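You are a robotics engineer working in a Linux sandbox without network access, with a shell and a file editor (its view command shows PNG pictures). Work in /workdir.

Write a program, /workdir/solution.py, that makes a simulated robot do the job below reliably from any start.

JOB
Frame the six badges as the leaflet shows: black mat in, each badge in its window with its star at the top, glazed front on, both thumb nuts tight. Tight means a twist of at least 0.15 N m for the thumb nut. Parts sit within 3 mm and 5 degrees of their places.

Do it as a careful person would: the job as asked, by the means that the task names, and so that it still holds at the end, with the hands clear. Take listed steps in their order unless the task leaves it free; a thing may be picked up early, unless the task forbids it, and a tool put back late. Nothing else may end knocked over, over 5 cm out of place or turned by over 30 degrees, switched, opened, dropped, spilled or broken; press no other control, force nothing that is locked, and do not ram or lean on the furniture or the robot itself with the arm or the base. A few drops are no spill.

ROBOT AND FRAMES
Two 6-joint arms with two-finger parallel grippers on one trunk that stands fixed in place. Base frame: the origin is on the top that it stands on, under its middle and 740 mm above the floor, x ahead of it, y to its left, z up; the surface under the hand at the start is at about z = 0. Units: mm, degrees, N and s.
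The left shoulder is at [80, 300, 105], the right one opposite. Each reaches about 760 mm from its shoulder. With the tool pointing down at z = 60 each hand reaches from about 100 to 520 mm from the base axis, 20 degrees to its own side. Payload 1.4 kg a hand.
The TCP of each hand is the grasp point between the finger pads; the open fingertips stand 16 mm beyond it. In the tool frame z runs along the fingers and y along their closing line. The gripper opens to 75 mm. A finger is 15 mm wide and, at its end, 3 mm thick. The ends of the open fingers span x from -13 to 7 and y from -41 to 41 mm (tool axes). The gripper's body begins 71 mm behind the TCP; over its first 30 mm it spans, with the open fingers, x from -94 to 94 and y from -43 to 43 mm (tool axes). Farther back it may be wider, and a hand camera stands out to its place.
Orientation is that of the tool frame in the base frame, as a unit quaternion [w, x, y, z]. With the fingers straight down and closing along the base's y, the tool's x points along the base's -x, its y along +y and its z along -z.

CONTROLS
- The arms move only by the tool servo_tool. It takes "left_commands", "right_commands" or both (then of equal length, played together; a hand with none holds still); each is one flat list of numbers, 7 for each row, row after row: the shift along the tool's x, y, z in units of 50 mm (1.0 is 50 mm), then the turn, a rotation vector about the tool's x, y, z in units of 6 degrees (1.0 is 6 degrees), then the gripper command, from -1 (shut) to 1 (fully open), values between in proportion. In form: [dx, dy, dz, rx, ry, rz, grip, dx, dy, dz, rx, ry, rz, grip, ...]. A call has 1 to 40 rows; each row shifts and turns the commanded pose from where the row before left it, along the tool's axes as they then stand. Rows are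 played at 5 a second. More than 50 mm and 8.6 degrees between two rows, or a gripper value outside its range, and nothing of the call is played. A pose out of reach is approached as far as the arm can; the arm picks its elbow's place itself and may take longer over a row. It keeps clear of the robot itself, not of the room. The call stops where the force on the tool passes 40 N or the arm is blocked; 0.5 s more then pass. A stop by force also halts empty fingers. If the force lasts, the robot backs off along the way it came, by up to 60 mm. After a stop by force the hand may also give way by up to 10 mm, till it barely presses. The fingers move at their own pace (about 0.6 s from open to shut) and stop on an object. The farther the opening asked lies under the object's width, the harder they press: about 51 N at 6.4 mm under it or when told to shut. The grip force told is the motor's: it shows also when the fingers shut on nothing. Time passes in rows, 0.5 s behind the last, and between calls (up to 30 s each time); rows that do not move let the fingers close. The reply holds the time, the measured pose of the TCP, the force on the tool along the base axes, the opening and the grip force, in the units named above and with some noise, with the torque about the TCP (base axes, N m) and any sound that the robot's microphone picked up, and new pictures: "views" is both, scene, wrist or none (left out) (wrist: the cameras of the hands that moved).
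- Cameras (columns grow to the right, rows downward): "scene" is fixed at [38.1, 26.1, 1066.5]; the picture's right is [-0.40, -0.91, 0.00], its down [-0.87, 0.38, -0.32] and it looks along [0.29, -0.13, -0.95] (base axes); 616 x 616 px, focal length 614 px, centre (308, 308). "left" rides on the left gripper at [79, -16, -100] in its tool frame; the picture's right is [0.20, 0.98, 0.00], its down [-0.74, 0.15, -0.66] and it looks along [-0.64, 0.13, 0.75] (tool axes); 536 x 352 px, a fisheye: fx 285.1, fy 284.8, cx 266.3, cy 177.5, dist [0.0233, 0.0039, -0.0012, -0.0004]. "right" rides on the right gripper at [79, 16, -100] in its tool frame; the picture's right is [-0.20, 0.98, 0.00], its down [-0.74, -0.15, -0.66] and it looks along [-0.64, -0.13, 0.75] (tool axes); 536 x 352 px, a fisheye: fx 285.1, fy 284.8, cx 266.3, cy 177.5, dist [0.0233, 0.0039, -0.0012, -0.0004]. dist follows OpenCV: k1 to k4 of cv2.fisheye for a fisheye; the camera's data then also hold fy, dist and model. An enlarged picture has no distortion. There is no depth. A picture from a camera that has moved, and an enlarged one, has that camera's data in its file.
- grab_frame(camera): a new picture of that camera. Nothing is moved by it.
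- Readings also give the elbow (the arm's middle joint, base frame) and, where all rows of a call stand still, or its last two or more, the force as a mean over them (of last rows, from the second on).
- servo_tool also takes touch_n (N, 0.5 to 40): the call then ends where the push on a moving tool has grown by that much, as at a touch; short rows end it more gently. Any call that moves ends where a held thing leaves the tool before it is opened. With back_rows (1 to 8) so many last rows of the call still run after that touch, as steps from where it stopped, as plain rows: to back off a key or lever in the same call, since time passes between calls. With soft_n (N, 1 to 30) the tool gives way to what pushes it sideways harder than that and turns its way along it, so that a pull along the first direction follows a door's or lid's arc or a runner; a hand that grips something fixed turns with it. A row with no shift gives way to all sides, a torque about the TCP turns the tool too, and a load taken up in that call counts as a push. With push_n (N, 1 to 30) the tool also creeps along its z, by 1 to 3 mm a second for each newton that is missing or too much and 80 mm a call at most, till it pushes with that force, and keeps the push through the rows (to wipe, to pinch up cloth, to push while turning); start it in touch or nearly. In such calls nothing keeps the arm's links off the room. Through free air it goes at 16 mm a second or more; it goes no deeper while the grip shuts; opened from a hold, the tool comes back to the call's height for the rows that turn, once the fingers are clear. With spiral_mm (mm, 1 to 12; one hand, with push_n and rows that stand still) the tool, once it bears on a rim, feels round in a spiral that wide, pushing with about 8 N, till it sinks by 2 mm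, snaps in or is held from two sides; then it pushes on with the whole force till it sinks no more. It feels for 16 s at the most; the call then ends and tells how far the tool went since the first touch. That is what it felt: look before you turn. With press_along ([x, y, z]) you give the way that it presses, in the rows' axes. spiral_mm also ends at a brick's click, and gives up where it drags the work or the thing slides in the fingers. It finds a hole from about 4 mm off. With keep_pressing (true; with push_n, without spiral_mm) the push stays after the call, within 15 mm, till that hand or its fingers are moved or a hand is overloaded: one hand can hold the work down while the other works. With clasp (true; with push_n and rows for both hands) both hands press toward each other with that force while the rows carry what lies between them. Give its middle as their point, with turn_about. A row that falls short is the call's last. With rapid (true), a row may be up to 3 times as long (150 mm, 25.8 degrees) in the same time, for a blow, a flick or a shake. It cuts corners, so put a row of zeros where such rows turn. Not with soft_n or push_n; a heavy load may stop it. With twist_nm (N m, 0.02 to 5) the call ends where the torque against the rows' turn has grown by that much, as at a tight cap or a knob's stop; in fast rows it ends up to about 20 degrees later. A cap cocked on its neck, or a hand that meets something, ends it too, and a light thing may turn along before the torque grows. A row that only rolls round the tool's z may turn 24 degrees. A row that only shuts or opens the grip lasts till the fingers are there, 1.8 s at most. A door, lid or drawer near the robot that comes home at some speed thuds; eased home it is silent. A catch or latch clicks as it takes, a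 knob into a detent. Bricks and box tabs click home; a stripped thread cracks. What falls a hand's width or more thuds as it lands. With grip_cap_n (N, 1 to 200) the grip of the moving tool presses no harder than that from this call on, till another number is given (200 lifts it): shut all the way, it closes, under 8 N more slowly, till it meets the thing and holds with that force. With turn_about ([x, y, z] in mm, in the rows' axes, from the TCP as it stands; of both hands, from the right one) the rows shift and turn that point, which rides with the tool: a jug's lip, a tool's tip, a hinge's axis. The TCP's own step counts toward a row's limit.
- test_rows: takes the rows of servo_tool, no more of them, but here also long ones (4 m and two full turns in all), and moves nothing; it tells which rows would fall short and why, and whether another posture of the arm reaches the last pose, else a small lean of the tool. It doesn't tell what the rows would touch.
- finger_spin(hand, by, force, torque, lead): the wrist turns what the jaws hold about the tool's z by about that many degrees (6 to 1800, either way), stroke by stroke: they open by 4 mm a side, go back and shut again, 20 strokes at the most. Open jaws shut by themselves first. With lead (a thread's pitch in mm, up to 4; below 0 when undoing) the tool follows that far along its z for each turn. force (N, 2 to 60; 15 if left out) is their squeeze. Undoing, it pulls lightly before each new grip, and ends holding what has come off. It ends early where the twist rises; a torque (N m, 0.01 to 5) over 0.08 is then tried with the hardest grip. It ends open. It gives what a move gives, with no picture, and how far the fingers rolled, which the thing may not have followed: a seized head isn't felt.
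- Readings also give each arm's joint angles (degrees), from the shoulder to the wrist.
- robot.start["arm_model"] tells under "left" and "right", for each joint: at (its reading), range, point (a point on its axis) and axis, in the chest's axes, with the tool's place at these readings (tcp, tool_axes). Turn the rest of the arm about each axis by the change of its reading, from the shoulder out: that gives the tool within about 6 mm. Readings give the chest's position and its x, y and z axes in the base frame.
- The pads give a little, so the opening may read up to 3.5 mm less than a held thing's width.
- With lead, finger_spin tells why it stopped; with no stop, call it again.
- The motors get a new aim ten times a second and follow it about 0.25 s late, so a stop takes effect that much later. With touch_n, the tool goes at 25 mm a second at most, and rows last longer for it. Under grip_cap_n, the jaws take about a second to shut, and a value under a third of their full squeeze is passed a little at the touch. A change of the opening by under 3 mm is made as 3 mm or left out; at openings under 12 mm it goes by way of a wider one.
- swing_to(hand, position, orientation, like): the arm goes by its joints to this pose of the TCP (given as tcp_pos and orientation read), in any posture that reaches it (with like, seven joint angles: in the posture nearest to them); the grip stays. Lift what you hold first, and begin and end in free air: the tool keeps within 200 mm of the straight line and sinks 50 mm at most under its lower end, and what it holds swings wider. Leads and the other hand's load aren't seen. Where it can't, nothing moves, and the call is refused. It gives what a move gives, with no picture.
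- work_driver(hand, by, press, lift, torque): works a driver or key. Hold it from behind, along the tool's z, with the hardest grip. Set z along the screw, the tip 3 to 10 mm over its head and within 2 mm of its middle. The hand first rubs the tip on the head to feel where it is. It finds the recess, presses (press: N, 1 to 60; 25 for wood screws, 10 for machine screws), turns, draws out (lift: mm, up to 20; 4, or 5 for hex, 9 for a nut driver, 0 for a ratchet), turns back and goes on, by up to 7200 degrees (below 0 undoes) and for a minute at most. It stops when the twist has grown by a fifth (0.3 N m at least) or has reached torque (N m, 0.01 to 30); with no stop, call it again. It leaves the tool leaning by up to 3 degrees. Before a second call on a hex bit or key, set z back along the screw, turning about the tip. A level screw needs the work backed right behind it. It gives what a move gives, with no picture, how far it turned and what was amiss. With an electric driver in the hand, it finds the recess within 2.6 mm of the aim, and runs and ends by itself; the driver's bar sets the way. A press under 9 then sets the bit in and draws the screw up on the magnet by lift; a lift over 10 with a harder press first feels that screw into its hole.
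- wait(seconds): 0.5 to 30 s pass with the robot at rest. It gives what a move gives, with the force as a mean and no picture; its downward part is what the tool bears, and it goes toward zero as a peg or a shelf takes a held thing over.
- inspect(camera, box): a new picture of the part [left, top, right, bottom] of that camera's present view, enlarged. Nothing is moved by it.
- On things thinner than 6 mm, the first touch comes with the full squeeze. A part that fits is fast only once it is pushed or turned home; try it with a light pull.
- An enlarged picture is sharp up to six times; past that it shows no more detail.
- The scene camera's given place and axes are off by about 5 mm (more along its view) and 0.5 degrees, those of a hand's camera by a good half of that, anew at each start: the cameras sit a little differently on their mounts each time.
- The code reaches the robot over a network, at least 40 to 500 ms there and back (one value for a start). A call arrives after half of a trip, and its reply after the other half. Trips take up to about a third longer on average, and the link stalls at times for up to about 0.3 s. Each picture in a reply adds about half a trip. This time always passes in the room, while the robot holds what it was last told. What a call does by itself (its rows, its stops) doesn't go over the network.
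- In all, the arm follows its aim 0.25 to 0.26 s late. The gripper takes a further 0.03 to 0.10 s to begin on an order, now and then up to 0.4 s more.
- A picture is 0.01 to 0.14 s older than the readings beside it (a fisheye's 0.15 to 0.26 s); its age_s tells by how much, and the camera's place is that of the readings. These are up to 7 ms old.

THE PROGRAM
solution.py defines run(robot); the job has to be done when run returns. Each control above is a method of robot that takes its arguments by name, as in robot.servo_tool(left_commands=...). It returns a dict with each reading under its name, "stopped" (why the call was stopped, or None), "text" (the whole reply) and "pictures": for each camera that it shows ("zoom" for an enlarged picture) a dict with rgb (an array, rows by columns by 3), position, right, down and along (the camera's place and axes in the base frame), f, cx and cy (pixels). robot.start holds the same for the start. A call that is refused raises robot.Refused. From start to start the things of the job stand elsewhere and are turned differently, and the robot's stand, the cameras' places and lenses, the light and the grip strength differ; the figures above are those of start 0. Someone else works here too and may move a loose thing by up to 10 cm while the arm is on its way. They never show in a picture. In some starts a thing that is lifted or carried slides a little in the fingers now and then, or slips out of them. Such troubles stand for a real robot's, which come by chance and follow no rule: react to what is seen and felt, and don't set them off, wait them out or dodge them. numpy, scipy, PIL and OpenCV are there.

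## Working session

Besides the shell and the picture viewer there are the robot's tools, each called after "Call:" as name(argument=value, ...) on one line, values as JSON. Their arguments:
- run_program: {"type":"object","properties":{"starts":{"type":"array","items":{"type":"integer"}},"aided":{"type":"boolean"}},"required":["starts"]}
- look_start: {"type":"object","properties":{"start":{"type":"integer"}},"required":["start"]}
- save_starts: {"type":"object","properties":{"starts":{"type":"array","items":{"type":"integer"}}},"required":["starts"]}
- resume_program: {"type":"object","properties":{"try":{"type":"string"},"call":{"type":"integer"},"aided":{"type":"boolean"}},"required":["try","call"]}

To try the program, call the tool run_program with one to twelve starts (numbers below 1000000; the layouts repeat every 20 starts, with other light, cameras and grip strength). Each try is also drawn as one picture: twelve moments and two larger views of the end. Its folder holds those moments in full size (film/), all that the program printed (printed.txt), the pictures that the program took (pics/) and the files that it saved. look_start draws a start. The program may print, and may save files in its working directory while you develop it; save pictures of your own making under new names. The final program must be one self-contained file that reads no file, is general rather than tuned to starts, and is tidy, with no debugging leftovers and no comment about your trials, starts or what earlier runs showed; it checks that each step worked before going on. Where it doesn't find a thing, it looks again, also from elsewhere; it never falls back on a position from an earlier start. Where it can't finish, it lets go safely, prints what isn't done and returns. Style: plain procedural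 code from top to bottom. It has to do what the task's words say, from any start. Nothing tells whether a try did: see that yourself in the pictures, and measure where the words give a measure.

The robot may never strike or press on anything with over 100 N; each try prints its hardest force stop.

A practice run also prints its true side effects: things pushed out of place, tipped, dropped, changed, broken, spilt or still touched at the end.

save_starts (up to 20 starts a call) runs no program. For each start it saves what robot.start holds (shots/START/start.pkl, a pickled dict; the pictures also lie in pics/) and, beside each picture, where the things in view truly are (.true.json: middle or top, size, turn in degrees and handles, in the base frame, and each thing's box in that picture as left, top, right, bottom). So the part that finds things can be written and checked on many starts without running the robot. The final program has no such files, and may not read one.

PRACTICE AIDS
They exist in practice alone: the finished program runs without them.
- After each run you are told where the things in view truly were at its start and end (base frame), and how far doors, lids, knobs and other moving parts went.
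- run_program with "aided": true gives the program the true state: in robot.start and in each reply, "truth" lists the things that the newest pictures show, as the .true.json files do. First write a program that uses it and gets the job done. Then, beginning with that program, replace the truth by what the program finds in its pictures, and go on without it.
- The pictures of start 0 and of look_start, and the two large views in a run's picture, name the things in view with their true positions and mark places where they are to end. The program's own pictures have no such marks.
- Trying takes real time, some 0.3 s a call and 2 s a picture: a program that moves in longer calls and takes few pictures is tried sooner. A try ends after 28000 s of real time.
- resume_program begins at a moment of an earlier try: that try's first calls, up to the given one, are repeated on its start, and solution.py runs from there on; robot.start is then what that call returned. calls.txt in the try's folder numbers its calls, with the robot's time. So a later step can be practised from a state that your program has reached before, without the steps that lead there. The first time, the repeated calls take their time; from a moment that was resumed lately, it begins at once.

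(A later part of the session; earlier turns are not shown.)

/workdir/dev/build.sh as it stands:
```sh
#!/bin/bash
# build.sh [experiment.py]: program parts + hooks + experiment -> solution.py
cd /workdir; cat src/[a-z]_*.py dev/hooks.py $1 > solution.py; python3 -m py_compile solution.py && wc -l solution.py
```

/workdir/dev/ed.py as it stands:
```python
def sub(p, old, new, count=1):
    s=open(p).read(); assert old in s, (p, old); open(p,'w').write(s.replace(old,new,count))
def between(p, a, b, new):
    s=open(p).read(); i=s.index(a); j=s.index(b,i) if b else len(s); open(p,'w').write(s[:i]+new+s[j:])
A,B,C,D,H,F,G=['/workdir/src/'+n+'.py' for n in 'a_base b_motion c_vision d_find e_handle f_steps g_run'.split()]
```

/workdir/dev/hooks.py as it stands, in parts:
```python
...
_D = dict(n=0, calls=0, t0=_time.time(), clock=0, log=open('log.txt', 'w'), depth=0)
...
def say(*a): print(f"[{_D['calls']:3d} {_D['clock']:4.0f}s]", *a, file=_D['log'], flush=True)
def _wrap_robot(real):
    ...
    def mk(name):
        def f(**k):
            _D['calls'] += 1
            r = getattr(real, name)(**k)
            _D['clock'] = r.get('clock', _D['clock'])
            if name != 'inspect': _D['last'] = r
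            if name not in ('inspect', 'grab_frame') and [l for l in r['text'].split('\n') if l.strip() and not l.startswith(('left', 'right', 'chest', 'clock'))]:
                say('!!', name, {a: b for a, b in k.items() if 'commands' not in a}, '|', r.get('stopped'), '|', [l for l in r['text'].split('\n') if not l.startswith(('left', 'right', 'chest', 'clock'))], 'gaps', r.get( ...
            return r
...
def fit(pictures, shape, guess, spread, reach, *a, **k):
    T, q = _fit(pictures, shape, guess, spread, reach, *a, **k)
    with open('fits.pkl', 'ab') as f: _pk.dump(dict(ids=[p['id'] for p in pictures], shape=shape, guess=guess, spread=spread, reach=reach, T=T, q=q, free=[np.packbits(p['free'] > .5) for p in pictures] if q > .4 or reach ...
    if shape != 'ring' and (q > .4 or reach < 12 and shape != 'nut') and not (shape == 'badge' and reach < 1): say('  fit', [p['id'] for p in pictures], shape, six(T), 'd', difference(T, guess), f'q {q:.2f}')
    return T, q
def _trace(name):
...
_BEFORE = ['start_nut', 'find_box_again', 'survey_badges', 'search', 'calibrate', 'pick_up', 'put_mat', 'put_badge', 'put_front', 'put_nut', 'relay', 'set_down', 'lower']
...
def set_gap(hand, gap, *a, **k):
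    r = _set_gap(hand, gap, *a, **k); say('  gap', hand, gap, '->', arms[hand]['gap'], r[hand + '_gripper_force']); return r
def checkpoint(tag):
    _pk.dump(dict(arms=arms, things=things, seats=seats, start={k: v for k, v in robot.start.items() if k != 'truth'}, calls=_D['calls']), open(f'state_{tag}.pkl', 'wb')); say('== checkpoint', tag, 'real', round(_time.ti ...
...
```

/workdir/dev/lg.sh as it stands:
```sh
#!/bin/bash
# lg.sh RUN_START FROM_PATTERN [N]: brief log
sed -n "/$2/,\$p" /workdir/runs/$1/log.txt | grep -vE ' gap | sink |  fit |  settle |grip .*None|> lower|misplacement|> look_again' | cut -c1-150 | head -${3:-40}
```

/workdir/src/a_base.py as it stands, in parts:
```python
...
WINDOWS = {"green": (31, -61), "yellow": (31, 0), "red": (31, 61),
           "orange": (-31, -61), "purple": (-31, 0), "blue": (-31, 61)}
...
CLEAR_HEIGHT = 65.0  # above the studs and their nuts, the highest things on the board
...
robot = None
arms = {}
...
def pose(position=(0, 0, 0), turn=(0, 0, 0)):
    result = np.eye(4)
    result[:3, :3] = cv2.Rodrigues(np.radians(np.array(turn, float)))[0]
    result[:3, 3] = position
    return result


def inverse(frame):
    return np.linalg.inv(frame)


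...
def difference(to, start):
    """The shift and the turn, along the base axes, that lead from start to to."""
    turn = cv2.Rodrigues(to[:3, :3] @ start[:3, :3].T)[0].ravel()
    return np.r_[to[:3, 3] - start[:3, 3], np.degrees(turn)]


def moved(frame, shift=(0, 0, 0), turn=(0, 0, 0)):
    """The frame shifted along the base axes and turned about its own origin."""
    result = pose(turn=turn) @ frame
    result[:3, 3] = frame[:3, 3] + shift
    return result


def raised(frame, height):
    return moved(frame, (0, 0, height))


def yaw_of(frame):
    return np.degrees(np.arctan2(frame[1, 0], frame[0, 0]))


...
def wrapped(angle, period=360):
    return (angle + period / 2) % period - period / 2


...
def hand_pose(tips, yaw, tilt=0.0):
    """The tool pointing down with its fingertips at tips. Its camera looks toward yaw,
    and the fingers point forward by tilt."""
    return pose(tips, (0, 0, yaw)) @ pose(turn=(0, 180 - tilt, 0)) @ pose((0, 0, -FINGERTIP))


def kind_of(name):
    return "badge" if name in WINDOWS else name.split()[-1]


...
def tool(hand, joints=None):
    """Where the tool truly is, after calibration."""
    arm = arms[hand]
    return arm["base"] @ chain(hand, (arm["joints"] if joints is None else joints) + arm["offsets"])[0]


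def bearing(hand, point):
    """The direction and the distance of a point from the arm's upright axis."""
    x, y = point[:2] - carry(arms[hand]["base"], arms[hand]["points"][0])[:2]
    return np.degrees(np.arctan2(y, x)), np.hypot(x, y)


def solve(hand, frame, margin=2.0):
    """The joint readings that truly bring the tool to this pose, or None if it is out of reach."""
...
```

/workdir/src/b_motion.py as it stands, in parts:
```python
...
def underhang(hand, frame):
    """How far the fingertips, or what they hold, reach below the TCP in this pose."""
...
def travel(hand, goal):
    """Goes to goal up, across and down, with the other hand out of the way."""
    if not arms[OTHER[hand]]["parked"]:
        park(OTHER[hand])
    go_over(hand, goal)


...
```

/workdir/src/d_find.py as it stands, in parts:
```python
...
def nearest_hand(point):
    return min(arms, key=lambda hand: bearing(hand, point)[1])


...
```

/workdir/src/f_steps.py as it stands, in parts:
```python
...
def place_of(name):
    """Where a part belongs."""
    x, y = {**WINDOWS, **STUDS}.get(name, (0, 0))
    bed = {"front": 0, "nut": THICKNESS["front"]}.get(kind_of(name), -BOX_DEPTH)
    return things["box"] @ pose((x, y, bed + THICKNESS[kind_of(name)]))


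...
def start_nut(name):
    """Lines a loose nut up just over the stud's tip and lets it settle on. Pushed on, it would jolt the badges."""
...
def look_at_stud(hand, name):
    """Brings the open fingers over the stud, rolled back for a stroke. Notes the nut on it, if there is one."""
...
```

View /workdir/tmp/a.png

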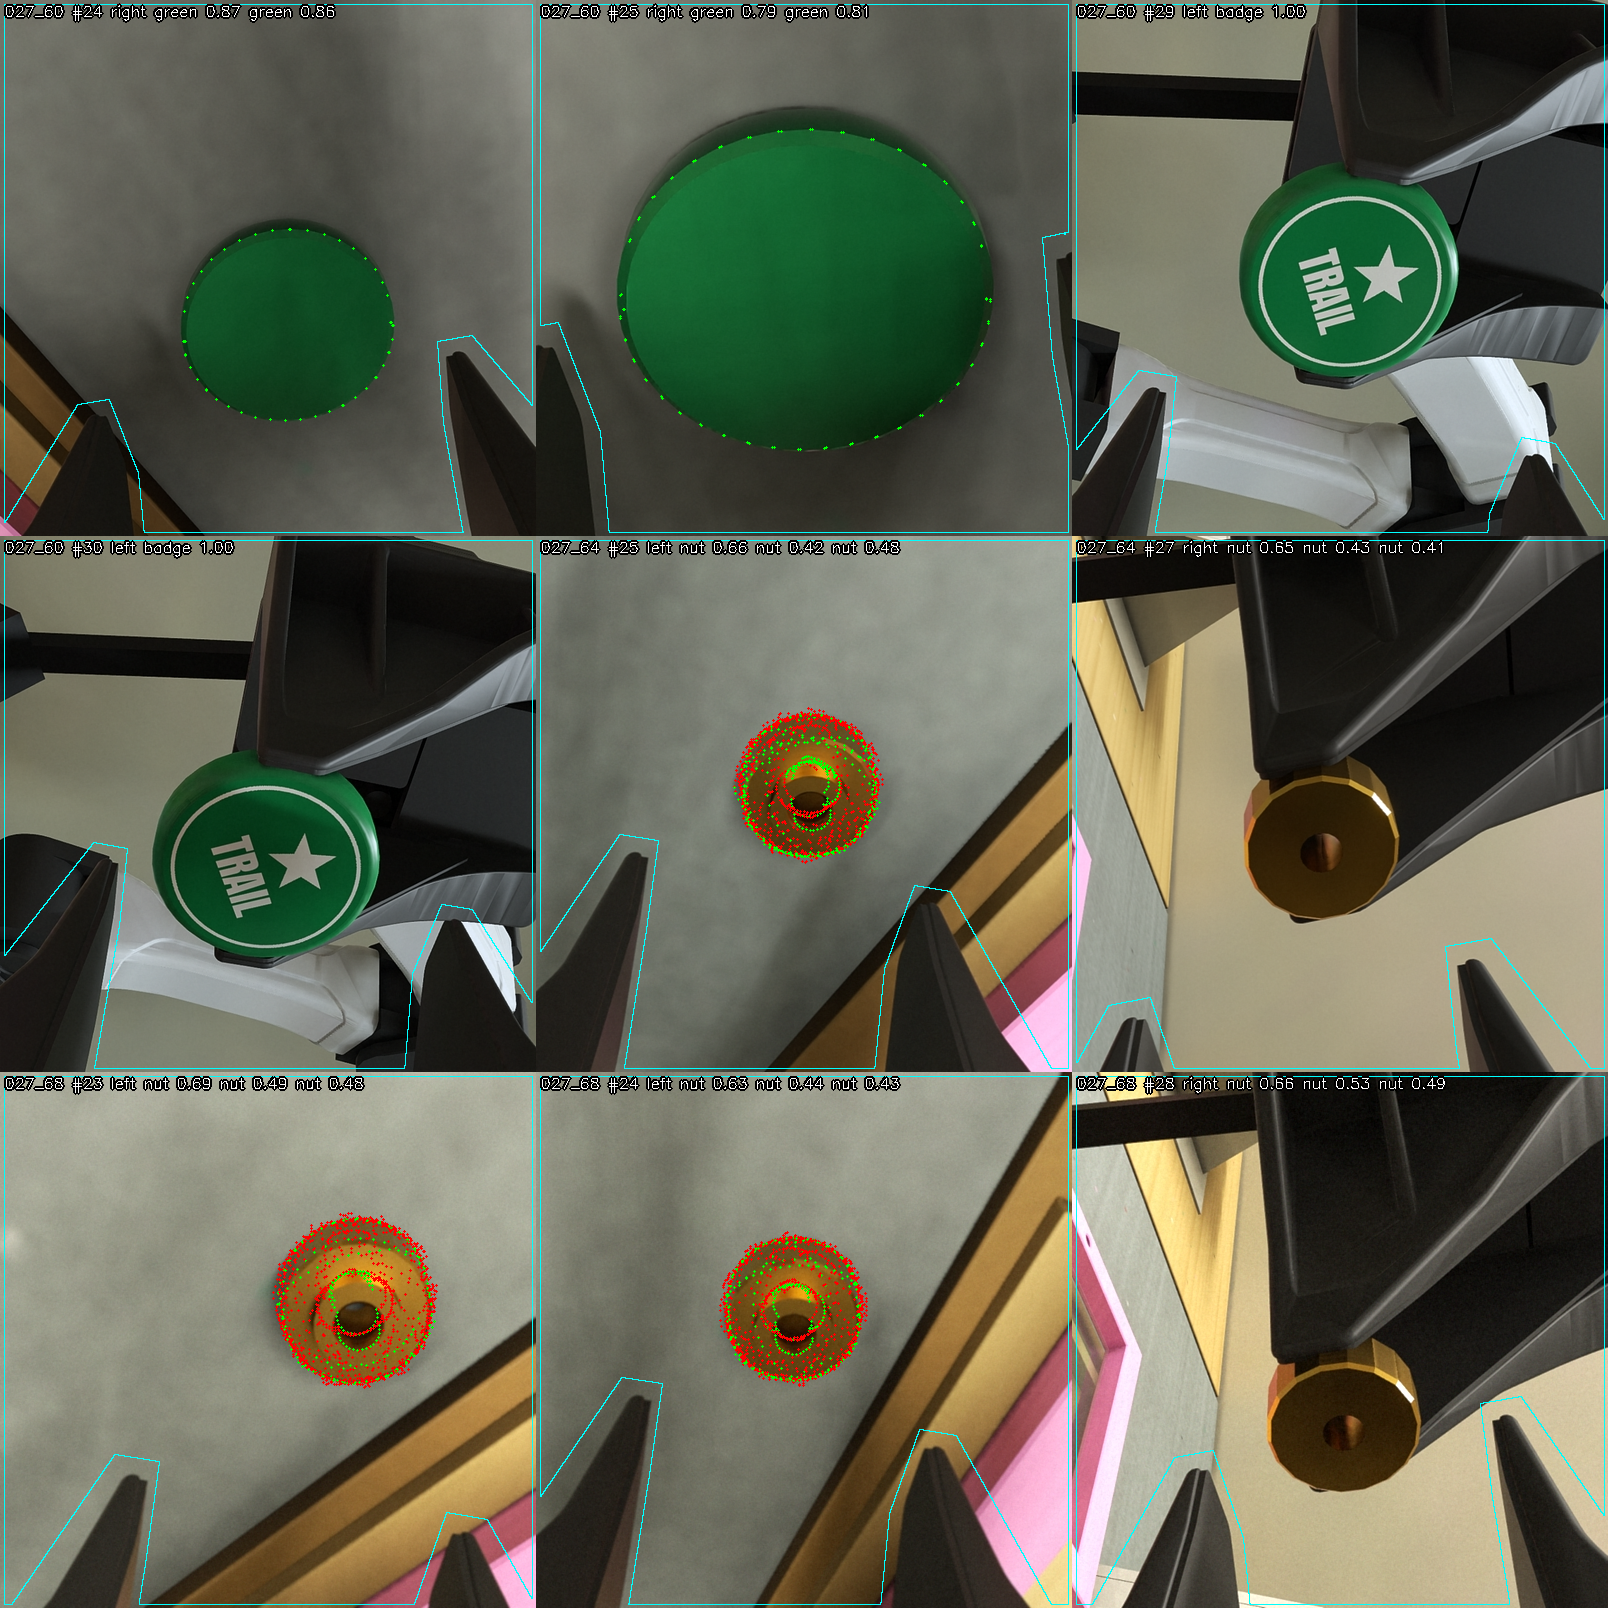

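```bash
cd /workdir && python3 - <<'E'
import sys; sys.path.insert(0,'dev')
from ed import *
sub('dev/hooks.py',"if l.strip() and not l.startswith(('left', 'right', 'chest', 'clock'))]:","if l.strip() and not l.startswith(('left', 'right', 'chest', 'clock', 'head'))]:")
sub('dev/hooks.py',"if shape != 'ring' and (q > .4 or","if shape != 'ring' and not (shape == 'nut' and spread[5] == 15 and q < .75) and (q > .4 or")
E
cat > dev/x8.py <<'E'
# stress test: the whole flow with induced drops; nuts only started
def truth(*words):
    r = robot.grab_frame(camera='scene')
    t = r.get('truth', []); t = t.get('things', t) if isinstance(t, dict) else t
    for t in t:
        if any(w in t['name'] for w in words): say('TRUTH', t['name'], t['centre'], 'yaw', t['yaw'], 'tilt', t['tilt'])
for _n in ['hand_over', 'set_upright']:
    _BEFORE.append(_n); _trace(_n)
_rng = np.random.default_rng(int(_os.getcwd().split('start')[-1]))
_plan = {'mat': int(_rng.random() < .6), 'front': int(_rng.random() < .75), 'nut': 3}
for _n in _rng.choice(list(WINDOWS), 2, replace=False): _plan[_n] = 1
_carry_over = carry_over
def carry_over(hand, goal, height, within=2.0):
    name = arms[hand]['held']
    if not _plan.get(name) or height == 12 or _D.get('off'): return _carry_over(hand, goal, height, within)
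    _plan[name] -= 1; share = _rng.uniform(.15, 1.35); tilt = 0
    if share > 1: _carry_over(hand, goal @ pose((*_rng.uniform(-7, 7, 2), 0), (0, 0, _rng.uniform(-5, 5))), height)
    else:
        start, end = tool(hand), raised(goal, height) @ inverse(arms[hand]['in hand'])
        mid = moved(start, difference(end, start)[:3] * share, (0, 0, share * wrapped(yaw_of(end) - yaw_of(start))))
        mid = raised(mid, CLEAR_HEIGHT + underhang(hand, mid) - mid[2, 3])
        if kind_of(name) in ('badge', 'nut') and _rng.random() < .8:
            for tilt in (_rng.uniform(45, 80), 55, 45, 30, 0):
                trial = hand_pose(np.r_[mid[:2, 3], 75 + max(0, tilt - 50) * 1.8], bearing(hand, mid[:3, 3])[0], tilt)
                if solve(hand, trial, 6) is not None: mid = trial; break
        travel(hand, mid)
    set_gap(hand, arms[hand]['gap'] + 10); set_gap(hand, 0, 25)
    say('DROP', name, f'share {share:.2f} tilt {tilt:.0f} at', tool(hand)[:3, 3]); _D['dropped'] = name
    raise RuntimeError('induced drop')
_free_hands = free_hands
def free_hands():
    _D['mishaps'] = _D.get('mishaps', 0) + 1; checkpoint(f"mishap{_D['mishaps']}"); _free_hands()
    if 'dropped' in _D: truth(_D.pop('dropped'))
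_search = search
def search(name):
    try: return _search(name)
    except RuntimeError as e:
        if 'nowhere' in str(e): checkpoint('lost'); raise KeyError(str(e))
        raise
_persist = persist
def persist(step, *a):
    r = _persist(step, *a); tag = (a[0] if a else getattr(step,'tag',step.__name__)).replace(' ', '_'); say('STEP', tag, r); checkpoint(tag); return r
def put_nut(name):
    hand = nearest_hand(place_of(name)[:3, 3])
    if name == 'right nut' and 'second' not in _D: _D['second'] = 1; _plan['nut'] = 1
    if not look_at_stud(hand, name): start_nut(name)
    if not look_at_stud(hand, name): raise RuntimeError('not on its stud')
    return True
_run = run
def run(real):
    try: _run(_wrap_robot(real))
    except Exception: print(_tb.format_exc()[-600:])
E
sed -i "s/'nut': 3}/'nut': 2}/" dev/x8.py; dev/build.sh dev/x8.py
```

```text
1653 solution.py
```

Call:
run_program(starts=[72,73,74,75,76,77,78,79,80,81,83,87], aided=true)

```text
start 72: the program ran to its end; ended at 1912 s after 736 calls; force stops 0; side effects: none; picture: runs/028_start72/film.png
truly, at the start (base frame, mm): window mat middle [459.0, -202.0, 21.0], turned -90.0 degrees; glazed front middle [439.0, 318.0, 27.0], turned -90.0 degrees; red souvenir badge middle [275.0, -202.0, 20.0], turned -55.0 degrees; yellow souvenir badge middle [345.0, -272.0, 20.0], turned -140.0 degrees; green souvenir badge middle [275.0, -132.0, 20.0], turned -70.0 degrees; blue souvenir badge middle [345.0, -132.0, 20.0], turned -115.0 degrees; purple souvenir badge middle [275.0, -272.0, 20.0], turned -30.0 degrees; orange souvenir badge middle [345.0, -202.0, 20.0], turned -130.0 degrees; thumb nut middle [292.0, 275.0, 16.0], turned -90.0 degrees; thumb nut middle [292.0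, 355.0, 16.0], turned -90.0 degrees; badge frame work board middle [387.0, 60.0, 10.0], turned -90.0 degrees; shadow box middle [342.0, 60.0, 30.0], turned -90.0 degrees; badge frame leaflet middle [642.0, 60.0, 133.0], turned -90.0 degrees
truly, at the end (base frame, mm): window mat middle [343.0, 59.0, 17.0], turned -89.0 degrees; glazed front middle [338.0, 62.0, 57.0], turned -90.0 degrees; red souvenir badge middle [374.0, 121.0, 19.0], turned -90.0 degrees; yellow souvenir badge middle [375.0, 59.0, 19.0], turned -91.0 degrees; green souvenir badge middle [375.0, -2.0, 19.0], turned -93.0 degrees; blue souvenir badge middle [312.0, 120.0, 19.0], turned -90.0 degrees; purple souvenir badge middle [312.0, 59.0, 19.0], turned -90.0 degrees; orange souvenir badge middle [313.0, -2.0, 19.0], turned -87.0 degrees; thumb nut middle [292.0, 275.0, 16.0], turned -90.0 degrees; thumb nut middle [292.0, 355.0, 16.0], turned -90.0 degrees; shadow box middle [343.0, 59.0, 30.0], turned -90.0 degrees; badge frame work board middle [387.0, 60.0, 10.0], turned -90.0 degrees
Trouble: induced drop.
Trouble: induced drop.
Trouble: induced drop.
Trouble: the front could not be picked up.
Trouble: the front could not be picked up.
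Trouble: the front could not be picked up.
Trouble: the front could not be picked up.
Trouble: the front could not be picked up.
Trouble: the front could not be picked up.
Trouble: the front could not be picked up.
Not done: the glazed front, the left nut, the right nut.

start 73: the program ran to its end; ended at 1336 s after 634 calls; force stops 0; side effects: none; picture: runs/028_start73/film.png
truly, at the start (base frame, mm): window mat middle [409.0, -202.0, 21.0], turned -90.0 degrees; glazed front middle [389.0, 318.0, 27.0], turned -90.0 degrees; red souvenir badge middle [225.0, -202.0, 20.0], turned -55.0 degrees; yellow souvenir badge middle [295.0, -272.0, 20.0], turned -140.0 degrees; green souvenir badge middle [225.0, -132.0, 20.0], turned -70.0 degrees; blue souvenir badge middle [295.0, -132.0, 20.0], turned -115.0 degrees; purple souvenir badge middle [225.0, -272.0, 20.0], turned -30.0 degrees; orange souvenir badge middle [295.0, -202.0, 20.0], turned -130.0 degrees; thumb nut middle [242.0, 275.0, 16.0], turned -90.0 degrees; thumb nut middle [242.0, 355.0, 16.0], turned -90.0 degrees; badge frame work board middle [337.0, 60.0, 10.0], turned -90.0 degrees; shadow box middle [292.0, 60.0, 30.0], turned -90.0 degrees; badge frame leaflet middle [592.0, 60.0, 133.0], turned -90.0 degrees
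truly, at the end (base frame, mm): window mat middle [292.0, 61.0, 17.0], turned -90.0 degrees; glazed front middle [293.0, 60.0, 35.0], turned -90.0 degrees; red souvenir badge middle [324.0, 121.0, 19.0], turned -91.0 degrees; yellow souvenir badge middle [323.0, 61.0, 19.0], turned -90.0 degrees; green souvenir badge middle [323.0, -1.0, 19.0], turned -91.0 degrees; blue souvenir badge middle [262.0, 122.0, 19.0], turned -91.0 degrees; purple souvenir badge middle [261.0, 62.0, 19.0], turned -93.0 degrees; orange souvenir badge middle [261.0, 1.0, 19.0], turned -91.0 degrees; thumb nut middle [282.0, 203.0, 20.0], turned 30.0 degrees; thumb nut middle [303.0, 169.0, 51.0], turned -54.0 degrees; shadow box middle [292.0, 60.0, 30.0], turned -90.0 degrees; badge frame work board middle [337.0, 60.0, 10.0], turned -90.0 degrees; badge frame leaflet middle [592.0, 60.0, 133.0], turned -90.0 degrees
Trouble: induced drop.
Trouble: induced drop.
Trouble: induced drop.
Trouble: the right hand cannot reach [290. -30. 195.].
Trouble: induced drop.
Trouble: induced drop.
Trouble: induced drop.
Trouble: the stud for the left nut does not show.
Trouble: a move was stopped: stopped in row 4 (left hand): the held thing left the tool; the commanded pose is now the measured one.
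Trouble: the stud for the left nut does not show.
Trouble: a move was stopped: stopped in row 23 (left hand): the held thing left the tool; the commanded pose is now the measured one.
Trouble: a move was stopped: stopped in row 6 (left hand): the held thing left the tool; the commanded pose is now the measured one.
Trouble: the nut could not be picked up.
Not done: the left nut, the right nut.

start 74: the program ran to its end; ended at 1616 s after 681 calls; force stops 0; side effects: none; picture: runs/028_start74/film.png
truly, at the start (base frame, mm): window mat middle [459.0, -202.0, 21.0], turned -90.0 degrees; glazed front middle [439.0, 318.0, 27.0], turned -90.0 degrees; red souvenir badge middle [275.0, -202.0, 20.0], turned -55.0 degrees; yellow souvenir badge middle [345.0, -272.0, 20.0], turned -140.0 degrees; green souvenir badge middle [275.0, -132.0, 20.0], turned -70.0 degrees; blue souvenir badge middle [345.0, -132.0, 20.0], turned -115.0 degrees; purple souvenir badge middle [275.0, -272.0, 20.0], turned -30.0 degrees; orange souvenir badge middle [345.0, -202.0, 20.0], turned -130.0 degrees; thumb nut middle [292.0, 275.0, 16.0], turned -90.0 degrees; thumb nut middle [292.0, 355.0, 16.0], turned -90.0 degrees; badge frame work board middle [387.0, 60.0, 10.0], turned -90.0 degrees; shadow box middle [342.0, 60.0, 30.0], turned -90.0 degrees; badge frame leaflet middle [642.0, 60.0, 133.0], turned -90.0 degrees
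truly, at the end (base frame, mm): window mat middle [343.0, 60.0, 17.0], turned -91.0 degrees; glazed front middle [342.0, 60.0, 35.0], turned -91.0 degrees; yellow souvenir badge middle [373.0, 59.0, 19.0], turned -90.0 degrees; green souvenir badge middle [372.0, -2.0, 19.0], turned -91.0 degrees; purple souvenir badge middle [311.0, 60.0, 19.0], turned -91.0 degrees; orange souvenir badge middle [311.0, -1.0, 19.0], turned -92.0 degrees; thumb nut middle [344.0, 165.0, 55.0], turned -50.0 degrees; thumb nut middle [341.0, -45.0, 55.0], turned -61.0 degrees; shadow box middle [342.0, 60.0, 30.0], turned -91.0 degrees; badge frame work board middle [387.0, 60.0, 10.0], turned -90.0 degrees
Trouble: induced drop.
Trouble: induced drop.
Trouble: induced drop.
Trouble: induced drop.
Trouble: induced drop.
Trouble: the fingers missed the nut.
Trouble: induced drop.
The badges are framed.

start 75: the program ran to its end; ended at 579 s after 344 calls; force stops 0; side effects: frame mat is still touched; frame yellow is still touched; picture: runs/028_start75/film.png
truly, at the start (base frame, mm): window mat middle [459.0, -202.0, 21.0], turned -90.0 degrees; glazed front middle [439.0, 318.0, 27.0], turned -90.0 degrees; red souvenir badge middle [275.0, -202.0, 20.0], turned -55.0 degrees; yellow souvenir badge middle [345.0, -272.0, 20.0], turned -140.0 degrees; green souvenir badge middle [275.0, -132.0, 20.0], turned -70.0 degrees; blue souvenir badge middle [345.0, -132.0, 20.0], turned -115.0 degrees; purple souvenir badge middle [275.0, -272.0, 20.0], turned -30.0 degrees; orange souvenir badge middle [345.0, -202.0, 20.0], turned -130.0 degrees; thumb nut middle [292.0, 275.0, 16.0], turned -90.0 degrees; thumb nut middle [292.0, 355.0, 16.0], turned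 -90.0 degrees; badge frame work board middle [387.0, 60.0, 10.0], turned -90.0 degrees; shadow box middle [342.0, 60.0, 30.0], turned -90.0 degrees; badge frame leaflet middle [642.0, 60.0, 133.0], turned -90.0 degrees
truly, at the end (base frame, mm): window mat middle [342.0, 59.0, 16.0], turned -90.0 degrees; glazed front middle [439.0, 318.0, 27.0], turned -90.0 degrees; red souvenir badge middle [275.0, -202.0, 20.0], turned -55.0 degrees; yellow souvenir badge middle [358.0, 56.0, 22.0], turned -106.0 degrees; green souvenir badge middle [372.0, -2.0, 19.0], turned -92.0 degrees; blue souvenir badge middle [345.0, -132.0, 20.0], turned -115.0 degrees; purple souvenir badge middle [275.0, -272.0, 20.0], turned -30.0 degrees; orange souvenir badge middle [345.0, -202.0, 20.0], turned -130.0 degrees; thumb nut middle [292.0, 275.0, 16.0], turned -90.0 degrees; thumb nut middle [292.0, 355.0, 16.0], turned -90.0 degrees; shadow box middle [342.0, 59.0, 29.0], turned -90.0 degrees; badge frame work board middle [387.0, 60.0, 10.0], turned -90.0 degrees; badge frame leaflet middle [642.0, 60.0, 133.0], turned -90.0 degrees; lanyard peg middle [130.0, 777.0, 32.0], turned -90.0 degrees; drying block middle [155.0, 802.0, 8.0], turned -90.0 degrees; lanyard peg middle [130.0, 827.0, 32.0], turned -90.0 degrees
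Trouble: induced drop.
Trouble: the yellow has shifted in the hand.
tion.py", line 1296, in put_badge
    hand = fetch(name, place_of(name))
  File "solution.py", line 1227, in fetch
    elif pick_up(choice[0], name, choice[1]):
         ~~~~~~~^^^^^^^^^^^^^^^^^^^^^^^^^^^^
  File "solution.py", line 1571, in g
    try: r = f(*a, **k)
             ~^^^^^^^^^
  File "solution.py", line 1095, in pick_up
    search(name)
    ~~~~~~^^^^^^
  File "solution.py", line 1639, in search
    if 'nowhere' in str(e): checkpoint('lost'); raise KeyError(str(e))
                                                ^^^^^^^^^^^^^^^^^^^^^^
KeyError: 'the yellow is nowhere to be seen'

start 76: the program ran to its end; ended at 621 s after 269 calls; force stops 0; side effects: none; picture: runs/028_start76/film.png
truly, at the start (base frame, mm): window mat middle [459.0, -202.0, 21.0], turned -90.0 degrees; glazed front middle [439.0, 318.0, 27.0], turned -90.0 degrees; red souvenir badge middle [275.0, -202.0, 20.0], turned -55.0 degrees; yellow souvenir badge middle [345.0, -272.0, 20.0], turned -140.0 degrees; green souvenir badge middle [275.0, -132.0, 20.0], turned -70.0 degrees; blue souvenir badge middle [345.0, -132.0, 20.0], turned -115.0 degrees; purple souvenir badge middle [275.0, -272.0, 20.0], turned -30.0 degrees; orange souvenir badge middle [345.0, -202.0, 20.0], turned -130.0 degrees; thumb nut middle [292.0, 275.0, 16.0], turned -90.0 degrees; thumb nut middle [292.0, 355.0, 16.0], turned -90.0 degrees; badge frame work board middle [387.0, 60.0, 10.0], turned -90.0 degrees; shadow box middle [342.0, 60.0, 30.0], turned -90.0 degrees; badge frame leaflet middle [642.0, 60.0, 133.0], turned -90.0 degrees
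truly, at the end (base frame, mm): window mat middle [342.0, 60.0, 17.0], turned -90.0 degrees; glazed front middle [439.0, 318.0, 27.0], turned -90.0 degrees; red souvenir badge middle [-8.0, -109.0, 4.0], turned 179.0 degrees; yellow souvenir badge middle [373.0, 60.0, 19.0], turned -91.0 degrees; green souvenir badge middle [374.0, -1.0, 19.0], turned -91.0 degrees; blue souvenir badge middle [345.0, -132.0, 20.0], turned -115.0 degrees; purple souvenir badge middle [275.0, -272.0, 20.0], turned -30.0 degrees; orange souvenir badge middle [345.0, -202.0, 20.0], turned -130.0 degrees; thumb nut middle [292.0, 275.0, 16.0], turned -90.0 degrees; thumb nut middle [292.0, 355.0, 16.0], turned -90.0 degrees; lanyard peg middle [180.0, 777.0, 32.0], turned -90.0 degrees; lanyard peg middle [130.0, 777.0, 32.0], turned -90.0 degrees; drying block middle [155.0, 802.0, 8.0], turned -90.0 degrees; lanyard peg middle [130.0, 827.0, 32.0], turned -90.0 degrees; shadow box middle [342.0, 60.0, 30.0], turned -90.0 degrees
Trouble: induced drop.
olution.py", line 1296, in put_badge
    hand = fetch(name, place_of(name))
  File "solution.py", line 1227, in fetch
    elif pick_up(choice[0], name, choice[1]):
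         ~~~~~~~^^^^^^^^^^^^^^^^^^^^^^^^^^^^
  File "solution.py", line 1571, in g
    try: r = f(*a, **k)
             ~^^^^^^^^^
  File "solution.py", line 1095, in pick_up
    search(name)
    ~~~~~~^^^^^^
  File "solution.py", line 1639, in search
    if 'nowhere' in str(e): checkpoint('lost'); raise KeyError(str(e))
                                                ^^^^^^^^^^^^^^^^^^^^^^
KeyError: 'the red is nowhere to be seen'

start 77: the program ran to its end; ended at 1766 s after 715 calls; force stops 0; side effects: none; picture: runs/028_start77/film.png
truly, at the start (base frame, mm): window mat middle [459.0, -202.0, 21.0], turned -90.0 degrees; glazed front middle [439.0, 318.0, 27.0], turned -90.0 degrees; red souvenir badge middle [275.0, -202.0, 20.0], turned -55.0 degrees; yellow souvenir badge middle [345.0, -272.0, 20.0], turned -140.0 degrees; green souvenir badge middle [275.0, -132.0, 20.0], turned -70.0 degrees; blue souvenir badge middle [345.0, -132.0, 20.0], turned -115.0 degrees; purple souvenir badge middle [275.0, -272.0, 20.0], turned -30.0 degrees; orange souvenir badge middle [345.0, -202.0, 20.0], turned -130.0 degrees; thumb nut middle [292.0, 275.0, 16.0], turned -90.0 degrees; thumb nut middle [292.0, 355.0, 16.0], turned -90.0 degrees; badge frame work board middle [387.0, 60.0, 10.0], turned -90.0 degrees; shadow box middle [342.0, 60.0, 30.0], turned -90.0 degrees; badge frame leaflet middle [642.0, 60.0, 133.0], turned -90.0 degrees
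truly, at the end (base frame, mm): window mat middle [342.0, 60.0, 17.0], turned -90.0 degrees; glazed front middle [341.0, 59.0, 35.0], turned -91.0 degrees; red souvenir badge middle [374.0, 122.0, 19.0], turned -91.0 degrees; yellow souvenir badge middle [373.0, 59.0, 19.0], turned -91.0 degrees; green souvenir badge middle [373.0, -1.0, 19.0], turned -90.0 degrees; blue souvenir badge middle [312.0, 122.0, 19.0], turned -92.0 degrees; purple souvenir badge middle [312.0, 61.0, 19.0], turned -90.0 degrees; orange souvenir badge middle [309.0, -1.0, 19.0], turned -97.0 degrees; thumb nut middle [341.0, -45.0, 55.0], turned -135.0 degrees; thumb nut middle [342.0, 165.0, 55.0], turned 124.0 degrees; shadow box middle [341.0, 60.0, 30.0], turned -90.0 degrees; badge frame work board middle [387.0, 60.0, 10.0], turned -90.0 degrees
Trouble: induced drop.
Trouble: induced drop.
Trouble: induced drop.
Trouble: induced drop.
Trouble: induced drop.
Trouble: induced drop.
Trouble: the stud for the right nut does not show.
Trouble: the stud for the right nut does not show.
The badges are framed.

start 78: the program ran to its end; ended at 463 s after 181 calls; force stops 0; side effects: frame green is still touched; picture: runs/028_start78/film.png
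truly, at the start (base frame, mm): window mat middle [459.0, -202.0, 21.0], turned -90.0 degrees; glazed front middle [439.0, 318.0, 27.0], turned -90.0 degrees; red souvenir badge middle [275.0, -202.0, 20.0], turned -55.0 degrees; yellow souvenir badge middle [345.0, -272.0, 20.0], turned -140.0 degrees; green souvenir badge middle [275.0, -132.0, 20.0], turned -70.0 degrees; blue souvenir badge middle [345.0, -132.0, 20.0], turned -115.0 degrees; purple souvenir badge middle [275.0, -272.0, 20.0], turned -30.0 degrees; orange souvenir badge middle [345.0, -202.0, 20.0], turned -130.0 degrees; thumb nut middle [292.0, 275.0, 16.0], turned -90.0 degrees; thumb nut middle [292.0, 355.0, 16.0], turned -90.0 degrees; badge frame work board middle [387.0, 60.0, 10.0], turned -90.0 degrees; shadow box middle [342.0, 60.0, 30.0], turned -90.0 degrees; badge frame leaflet middle [642.0, 60.0, 133.0], turned -90.0 degrees
truly, at the end (base frame, mm): window mat middle [342.0, 60.0, 17.0], turned -90.0 degrees; glazed front middle [439.0, 318.0, 27.0], turned -90.0 degrees; red souvenir badge middle [275.0, -202.0, 20.0], turned -55.0 degrees; yellow souvenir badge middle [345.0, -272.0, 20.0], turned -140.0 degrees; green souvenir badge middle [268.0, -409.0, 106.0], turned -62.0 degrees; blue souvenir badge middle [345.0, -132.0, 20.0], turned -115.0 degrees; purple souvenir badge middle [275.0, -272.0, 20.0], turned -30.0 degrees; orange souvenir badge middle [345.0, -202.0, 20.0], turned -130.0 degrees; thumb nut middle [292.0, 275.0, 16.0], turned -90.0 degrees; thumb nut middle [292.0, 355.0, 16.0], turned -90.0 degrees; shadow box middle [342.0, 60.0, 30.0], turned -90.0 degrees; badge frame work board middle [387.0, 60.0, 10.0], turned -90.0 degrees; badge frame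 leaflet middle [642.0, 60.0, 133.0], turned -90.0 degrees
Trouble: induced drop.
Trouble: induced drop.
Trouble: the left hand cannot reach [294.  37. 199.].
Trouble: the left hand cannot reach [293.  32. 199.].
Trouble: the left hand cannot reach [293.  32. 199.].
Trouble: the left hand cannot reach [293.  32. 199.].
Trouble: the left hand cannot reach [293.  32. 199.].
Trouble: the left hand cannot reach [293.  32. 200.].
Trouble: the left hand cannot reach [293.  32. 200.].
Trouble: the left hand cannot reach [293.  32. 200.].
Trouble: the left hand cannot reach [293.  32. 200.].
Not done: the green badge, the yellow badge, the red badge, the orange badge, the purple badge, the blue badge, checking the badges, the glazed front, the left nut, the right nut.

start 79: the program ran to its end; ended at 696 s after 302 calls; force stops 0; side effects: none; picture: runs/028_start79/film.png
truly, at the start (base frame, mm): window mat middle [459.0, -202.0, 21.0], turned -90.0 degrees; glazed front middle [439.0, 318.0, 27.0], turned -90.0 degrees; red souvenir badge middle [275.0, -202.0, 20.0], turned -55.0 degrees; yellow souvenir badge middle [345.0, -272.0, 20.0], turned -140.0 degrees; green souvenir badge middle [275.0, -132.0, 20.0], turned -70.0 degrees; blue souvenir badge middle [345.0, -132.0, 20.0], turned -115.0 degrees; purple souvenir badge middle [275.0, -272.0, 20.0], turned -30.0 degrees; orange souvenir badge middle [345.0, -202.0, 20.0], turned -130.0 degrees; thumb nut middle [292.0, 275.0, 16.0], turned -90.0 degrees; thumb nut middle [292.0, 355.0, 16.0], turned -90.0 degrees; badge frame work board middle [387.0, 60.0, 10.0], turned -90.0 degrees; shadow box middle [342.0, 60.0, 30.0], turned -90.0 degrees; badge frame leaflet middle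 [642.0, 60.0, 133.0], turned -90.0 degrees
truly, at the end (base frame, mm): window mat middle [342.0, 60.0, 17.0], turned -90.0 degrees; glazed front middle [439.0, 318.0, 27.0], turned -90.0 degrees; red souvenir badge middle [275.0, -202.0, 20.0], turned -55.0 degrees; yellow souvenir badge middle [344.0, -268.0, 20.0], turned -142.0 degrees; green souvenir badge middle [373.0, 0.0, 19.0], turned -91.0 degrees; blue souvenir badge middle [345.0, -132.0, 20.0], turned -115.0 degrees; purple souvenir badge middle [275.0, -272.0, 20.0], turned -30.0 degrees; orange souvenir badge middle [345.0, -202.0, 20.0], turned -130.0 degrees; thumb nut middle [292.0, 275.0, 16.0], turned -90.0 degrees; thumb nut middle [292.0, 355.0, 16.0], turned -90.0 degrees; shadow box middle [342.0, 60.0, 30.0], turned -90.0 degrees; badge frame work board middle [387.0, 60.0, 10.0], turned -90.0 degrees
Trouble: the yellow has shifted in the hand.
Trouble: the yellow has shifted in the hand.
Trouble: the yellow has shifted in the hand.
Trouble: the yellow has shifted in the hand.
Trouble: the yellow has shifted in the hand.
Trouble: the yellow has shifted in the hand.
Trouble: something is in the way of the right hand.
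Trouble: the yellow has shifted in the hand.
Not done: the yellow badge, the red badge, the orange badge, the purple badge, the blue badge, checking the badges, the glazed front, the left nut, the right nut.

start 80: the program ran to its end; ended at 451 s after 196 calls; force stops 0; side effects: none; picture: runs/028_start80/film.png
truly, at the start (base frame, mm): window mat middle [459.0, -252.0, 21.0], turned -90.0 degrees; glazed front middle [439.0, 268.0, 27.0], turned -90.0 degrees; red souvenir badge middle [275.0, -252.0, 20.0], turned -55.0 degrees; yellow souvenir badge middle [345.0, -322.0, 20.0], turned -140.0 degrees; green souvenir badge middle [275.0, -182.0, 20.0], turned -70.0 degrees; blue souvenir badge middle [345.0, -182.0, 20.0], turned -115.0 degrees; purple souvenir badge middle [275.0, -322.0, 20.0], turned -30.0 degrees; orange souvenir badge middle [345.0, -252.0, 20.0], turned -130.0 degrees; thumb nut middle [292.0, 225.0, 16.0], turned -90.0 degrees; thumb nut middle [292.0, 305.0, 16.0], turned -90.0 degrees; badge frame work board middle [387.0, 10.0, 10.0], turned -90.0 degrees; shadow box middle [342.0, 10.0, 30.0], turned -90.0 degrees; badge frame leaflet middle [647.0, 21.0, 133.0], turned -89.0 degrees
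truly, at the end (base frame, mm): window mat middle [342.0, 11.0, 17.0], turned -90.0 degrees; glazed front middle [439.0, 268.0, 27.0], turned -90.0 degrees; red souvenir badge middle [275.0, -252.0, 20.0], turned -55.0 degrees; yellow souvenir badge middle [345.0, -322.0, 20.0], turned -140.0 degrees; green souvenir badge middle [422.0, 140.0, 23.0], turned 61.0 degrees; blue souvenir badge middle [345.0, -182.0, 20.0], turned -115.0 degrees; purple souvenir badge middle [275.0, -322.0, 20.0], turned -30.0 degrees; orange souvenir badge middle [345.0, -252.0, 20.0], turned -130.0 degrees; thumb nut middle [292.0, 225.0, 16.0], turned -90.0 degrees; thumb nut middle [292.0, 305.0, 16.0], turned -90.0 degrees; lanyard peg middle [180.0, 727.0, 32.0], turned -90.0 degrees; lanyard peg middle [130.0, 727.0, 32.0], turned -90.0 degrees; drying block middle [155.0, 752.0, 8.0], turned -90.0 degrees; shadow box middle [342.0, 10.0, 30.0], turned -90.0 degrees; badge frame work board middle [387.0, 10.0, 10.0], turned -90.0 degrees
Trouble: induced drop.
ution.py", line 1296, in put_badge
    hand = fetch(name, place_of(name))
  File "solution.py", line 1227, in fetch
    elif pick_up(choice[0], name, choice[1]):
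         ~~~~~~~^^^^^^^^^^^^^^^^^^^^^^^^^^^^
  File "solution.py", line 1571, in g
    try: r = f(*a, **k)
             ~^^^^^^^^^
  File "solution.py", line 1095, in pick_up
    search(name)
    ~~~~~~^^^^^^
  File "solution.py", line 1639, in search
    if 'nowhere' in str(e): checkpoint('lost'); raise KeyError(str(e))
                                                ^^^^^^^^^^^^^^^^^^^^^^
KeyError: 'the green is nowhere to be seen'

start 81: the program ran to its end; ended at 763 s after 307 calls; force stops 0; side effects: frame blue is still touched; picture: runs/028_start81/film.png
truly, at the start (base frame, mm): window mat middle [409.0, -252.0, 21.0], turned -90.0 degrees; glazed front middle [389.0, 268.0, 27.0], turned -90.0 degrees; red souvenir badge middle [225.0, -252.0, 20.0], turned -55.0 degrees; yellow souvenir badge middle [295.0, -322.0, 20.0], turned -140.0 degrees; green souvenir badge middle [225.0, -182.0, 20.0], turned -70.0 degrees; blue souvenir badge middle [295.0, -182.0, 20.0], turned -115.0 degrees; purple souvenir badge middle [225.0, -322.0, 20.0], turned -30.0 degrees; orange souvenir badge middle [295.0, -252.0, 20.0], turned -130.0 degrees; thumb nut middle [242.0, 225.0, 16.0], turned -90.0 degrees; thumb nut middle [242.0, 305.0, 16.0], turned -90.0 degrees; badge frame work board middle [337.0, 10.0, 10.0], turned -90.0 degrees; shadow box middle [292.0, 10.0, 30.0], turned -90.0 degrees; badge frame leaflet middle [597.0, 37.0, 133.0], turned -91.0 degrees
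truly, at the end (base frame, mm): window mat middle [292.0, 9.0, 17.0], turned -90.0 degrees; glazed front middle [389.0, 268.0, 27.0], turned -90.0 degrees; red souvenir badge middle [324.0, 71.0, 19.0], turned -91.0 degrees; yellow souvenir badge middle [323.0, 10.0, 19.0], turned -90.0 degrees; green souvenir badge middle [323.0, -52.0, 19.0], turned -91.0 degrees; blue souvenir badge middle [285.0, 393.0, 104.0], turned 156.0 degrees; purple souvenir badge middle [261.0, 9.0, 19.0], turned -90.0 degrees; orange souvenir badge middle [262.0, -52.0, 19.0], turned -91.0 degrees; thumb nut middle [242.0, 225.0, 16.0], turned -90.0 degrees; thumb nut middle [242.0, 305.0, 16.0], turned -90.0 degrees; shadow box middle [292.0, 10.0, 30.0], turned -90.0 degrees; badge frame work board middle [337.0, 10.0, 10.0], turned -90.0 degrees; badge frame leaflet middle [597.0, 37.0, 133.0], turned -91.0 degrees; lanyard peg middle [130.0, 727.0, 32.0], turned -90.0 degrees; lanyard peg middle [80.0, 727.0, 32.0], turned -90.0 degrees; drying block middle [105.0, 752.0, 8.0], turned -90.0 degrees
Trouble: induced drop.
Trouble: induced drop.
Trouble: induced drop.
Trouble: the right hand cannot reach [297. -38. 200.].
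Trouble: the right hand cannot reach [297. -33. 201.].
Trouble: the right hand cannot reach [297. -33. 201.].
Trouble: the right hand cannot reach [297. -33. 201.].
Trouble: the right hand cannot reach [297. -33. 201.].
Trouble: the right hand cannot reach [297. -32. 201.].
Trouble: the right hand cannot reach [297. -32. 201.].
Trouble: the right hand cannot reach [297. -32. 201.].
Trouble: the right hand cannot reach [298. -32. 202.].
Not done: the blue badge, checking the badges, the glazed front, the left nut, the right nut.

start 83: the program ran to its end; ended at 4827 s after 1970 calls; force stops 0; side effects: none; picture: runs/028_start83/film.png
truly, at the start (base frame, mm): window mat middle [459.0, -102.0, 21.0], turned -90.0 degrees; glazed front middle [439.0, 418.0, 27.0], turned -90.0 degrees; red souvenir badge middle [275.0, -102.0, 20.0], turned -55.0 degrees; yellow souvenir badge middle [345.0, -172.0, 20.0], turned -140.0 degrees; green souvenir badge middle [275.0, -32.0, 20.0], turned -70.0 degrees; blue souvenir badge middle [345.0, -32.0, 20.0], turned -115.0 degrees; purple souvenir badge middle [275.0, -172.0, 20.0], turned -30.0 degrees; orange souvenir badge middle [345.0, -102.0, 20.0], turned -130.0 degrees; thumb nut middle [292.0, 375.0, 16.0], turned -90.0 degrees; thumb nut middle [292.0, 455.0, 16.0], turned -90.0 degrees; badge frame work board middle [387.0, 160.0, 10.0], turned -90.0 degrees; shadow box middle [342.0, 160.0, 30.0], turned -90.0 degrees; badge frame leaflet middle [644.0, 150.0, 133.0], turned -91.0 degrees
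truly, at the end (base frame, mm): window mat middle [343.0, 159.0, 17.0], turned -90.0 degrees; glazed front middle [384.0, 229.0, 46.0], turned -85.0 degrees; red souvenir badge middle [374.0, 221.0, 19.0], turned -90.0 degrees; yellow souvenir badge middle [375.0, 159.0, 19.0], turned -89.0 degrees; green souvenir badge middle [375.0, 98.0, 19.0], turned -90.0 degrees; blue souvenir badge middle [311.0, 221.0, 19.0], turned -90.0 degrees; purple souvenir badge middle [312.0, 159.0, 19.0], turned -90.0 degrees; orange souvenir badge middle [312.0, 98.0, 19.0], turned -90.0 degrees; thumb nut middle [292.0, 375.0, 16.0], turned -90.0 degrees; thumb nut middle [292.0, 455.0, 16.0], turned -90.0 degrees; shadow box middle [343.0, 159.0, 30.0], turned -90.0 degrees; badge frame work board middle [387.0, 160.0, 10.0], turned -90.0 degrees; badge frame leaflet middle [644.0, 150.0, 133.0], turned -91.0 degrees
Trouble: induced drop.
Trouble: the box is not where it was.
Trouble: the box is not where it was.
Trouble: the yellow is not where it was.
Trouble: induced drop.
Trouble: induced drop.
Trouble: induced drop.
Trouble: the front could not be picked up.
Trouble: the front could not be picked up.
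Trouble: the front could not be picked up.
Trouble: the front could not be picked up.
Trouble: the front could not be picked up.
Trouble: the front could not be picked up.
Trouble: the front could not be picked up.
Not done: the glazed front, the left nut, the right nut.

start 87: the program ran to its end; ended at 478 s after 191 calls; force stops 0; side effects: frame yellow is still touched; picture: runs/028_start87/film.png
truly, at the start (base frame, mm): window mat middle [409.0, -202.0, 21.0], turned -90.0 degrees; glazed front middle [389.0, 318.0, 27.0], turned -90.0 degrees; red souvenir badge middle [225.0, -202.0, 20.0], turned -55.0 degrees; yellow souvenir badge middle [295.0, -272.0, 20.0], turned -140.0 degrees; green souvenir badge middle [225.0, -132.0, 20.0], turned -70.0 degrees; blue souvenir badge middle [295.0, -132.0, 20.0], turned -115.0 degrees; purple souvenir badge middle [225.0, -272.0, 20.0], turned -30.0 degrees; orange souvenir badge middle [295.0, -202.0, 20.0], turned -130.0 degrees; thumb nut middle [242.0, 275.0, 16.0], turned -90.0 degrees; thumb nut middle [242.0, 355.0, 16.0], turned -90.0 degrees; badge frame work board middle [337.0, 60.0, 10.0], turned -90.0 degrees; shadow box middle [292.0, 60.0, 30.0], turned -90.0 degrees; badge frame leaflet middle [592.0, 60.0, 133.0], turned -90.0 degrees
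truly, at the end (base frame, mm): window mat middle [292.0, 60.0, 17.0], turned -90.0 degrees; glazed front middle [389.0, 318.0, 27.0], turned -90.0 degrees; red souvenir badge middle [225.0, -202.0, 20.0], turned -55.0 degrees; yellow souvenir badge middle [236.0, 384.0, 103.0], turned 141.0 degrees; green souvenir badge middle [324.0, 0.0, 19.0], turned -90.0 degrees; blue souvenir badge middle [298.0, -139.0, 20.0], turned -103.0 degrees; purple souvenir badge middle [225.0, -272.0, 20.0], turned -30.0 degrees; orange souvenir badge middle [295.0, -202.0, 20.0], turned -130.0 degrees; thumb nut middle [242.0, 275.0, 16.0], turned -90.0 degrees; thumb nut middle [242.0, 355.0, 16.0], turned -90.0 degrees; shadow box middle [292.0, 60.0, 30.0], turned -90.0 degrees; badge frame work board middle [337.0, 60.0, 10.0], turned -90.0 degrees
Trouble: induced drop.
Trouble: induced drop.
Trouble: the fingers missed the yellow.
Trouble: the right hand cannot reach [292. -39. 199.].
Trouble: the left hand cannot reach [145.   1.  83.].
Trouble: the left hand cannot reach [145.   1.  83.].
Trouble: the left hand cannot reach [145.   1.  83.].
Trouble: the left hand cannot reach [145.   1.  83.].
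Trouble: the left hand cannot reach [145.   1.  83.].
Trouble: the left hand cannot reach [145.   1.  83.].
Not done: the yellow badge, the red badge, the orange badge, the purple badge, the blue badge, checking the badges, the glazed front, the left nut, the right nut.
```

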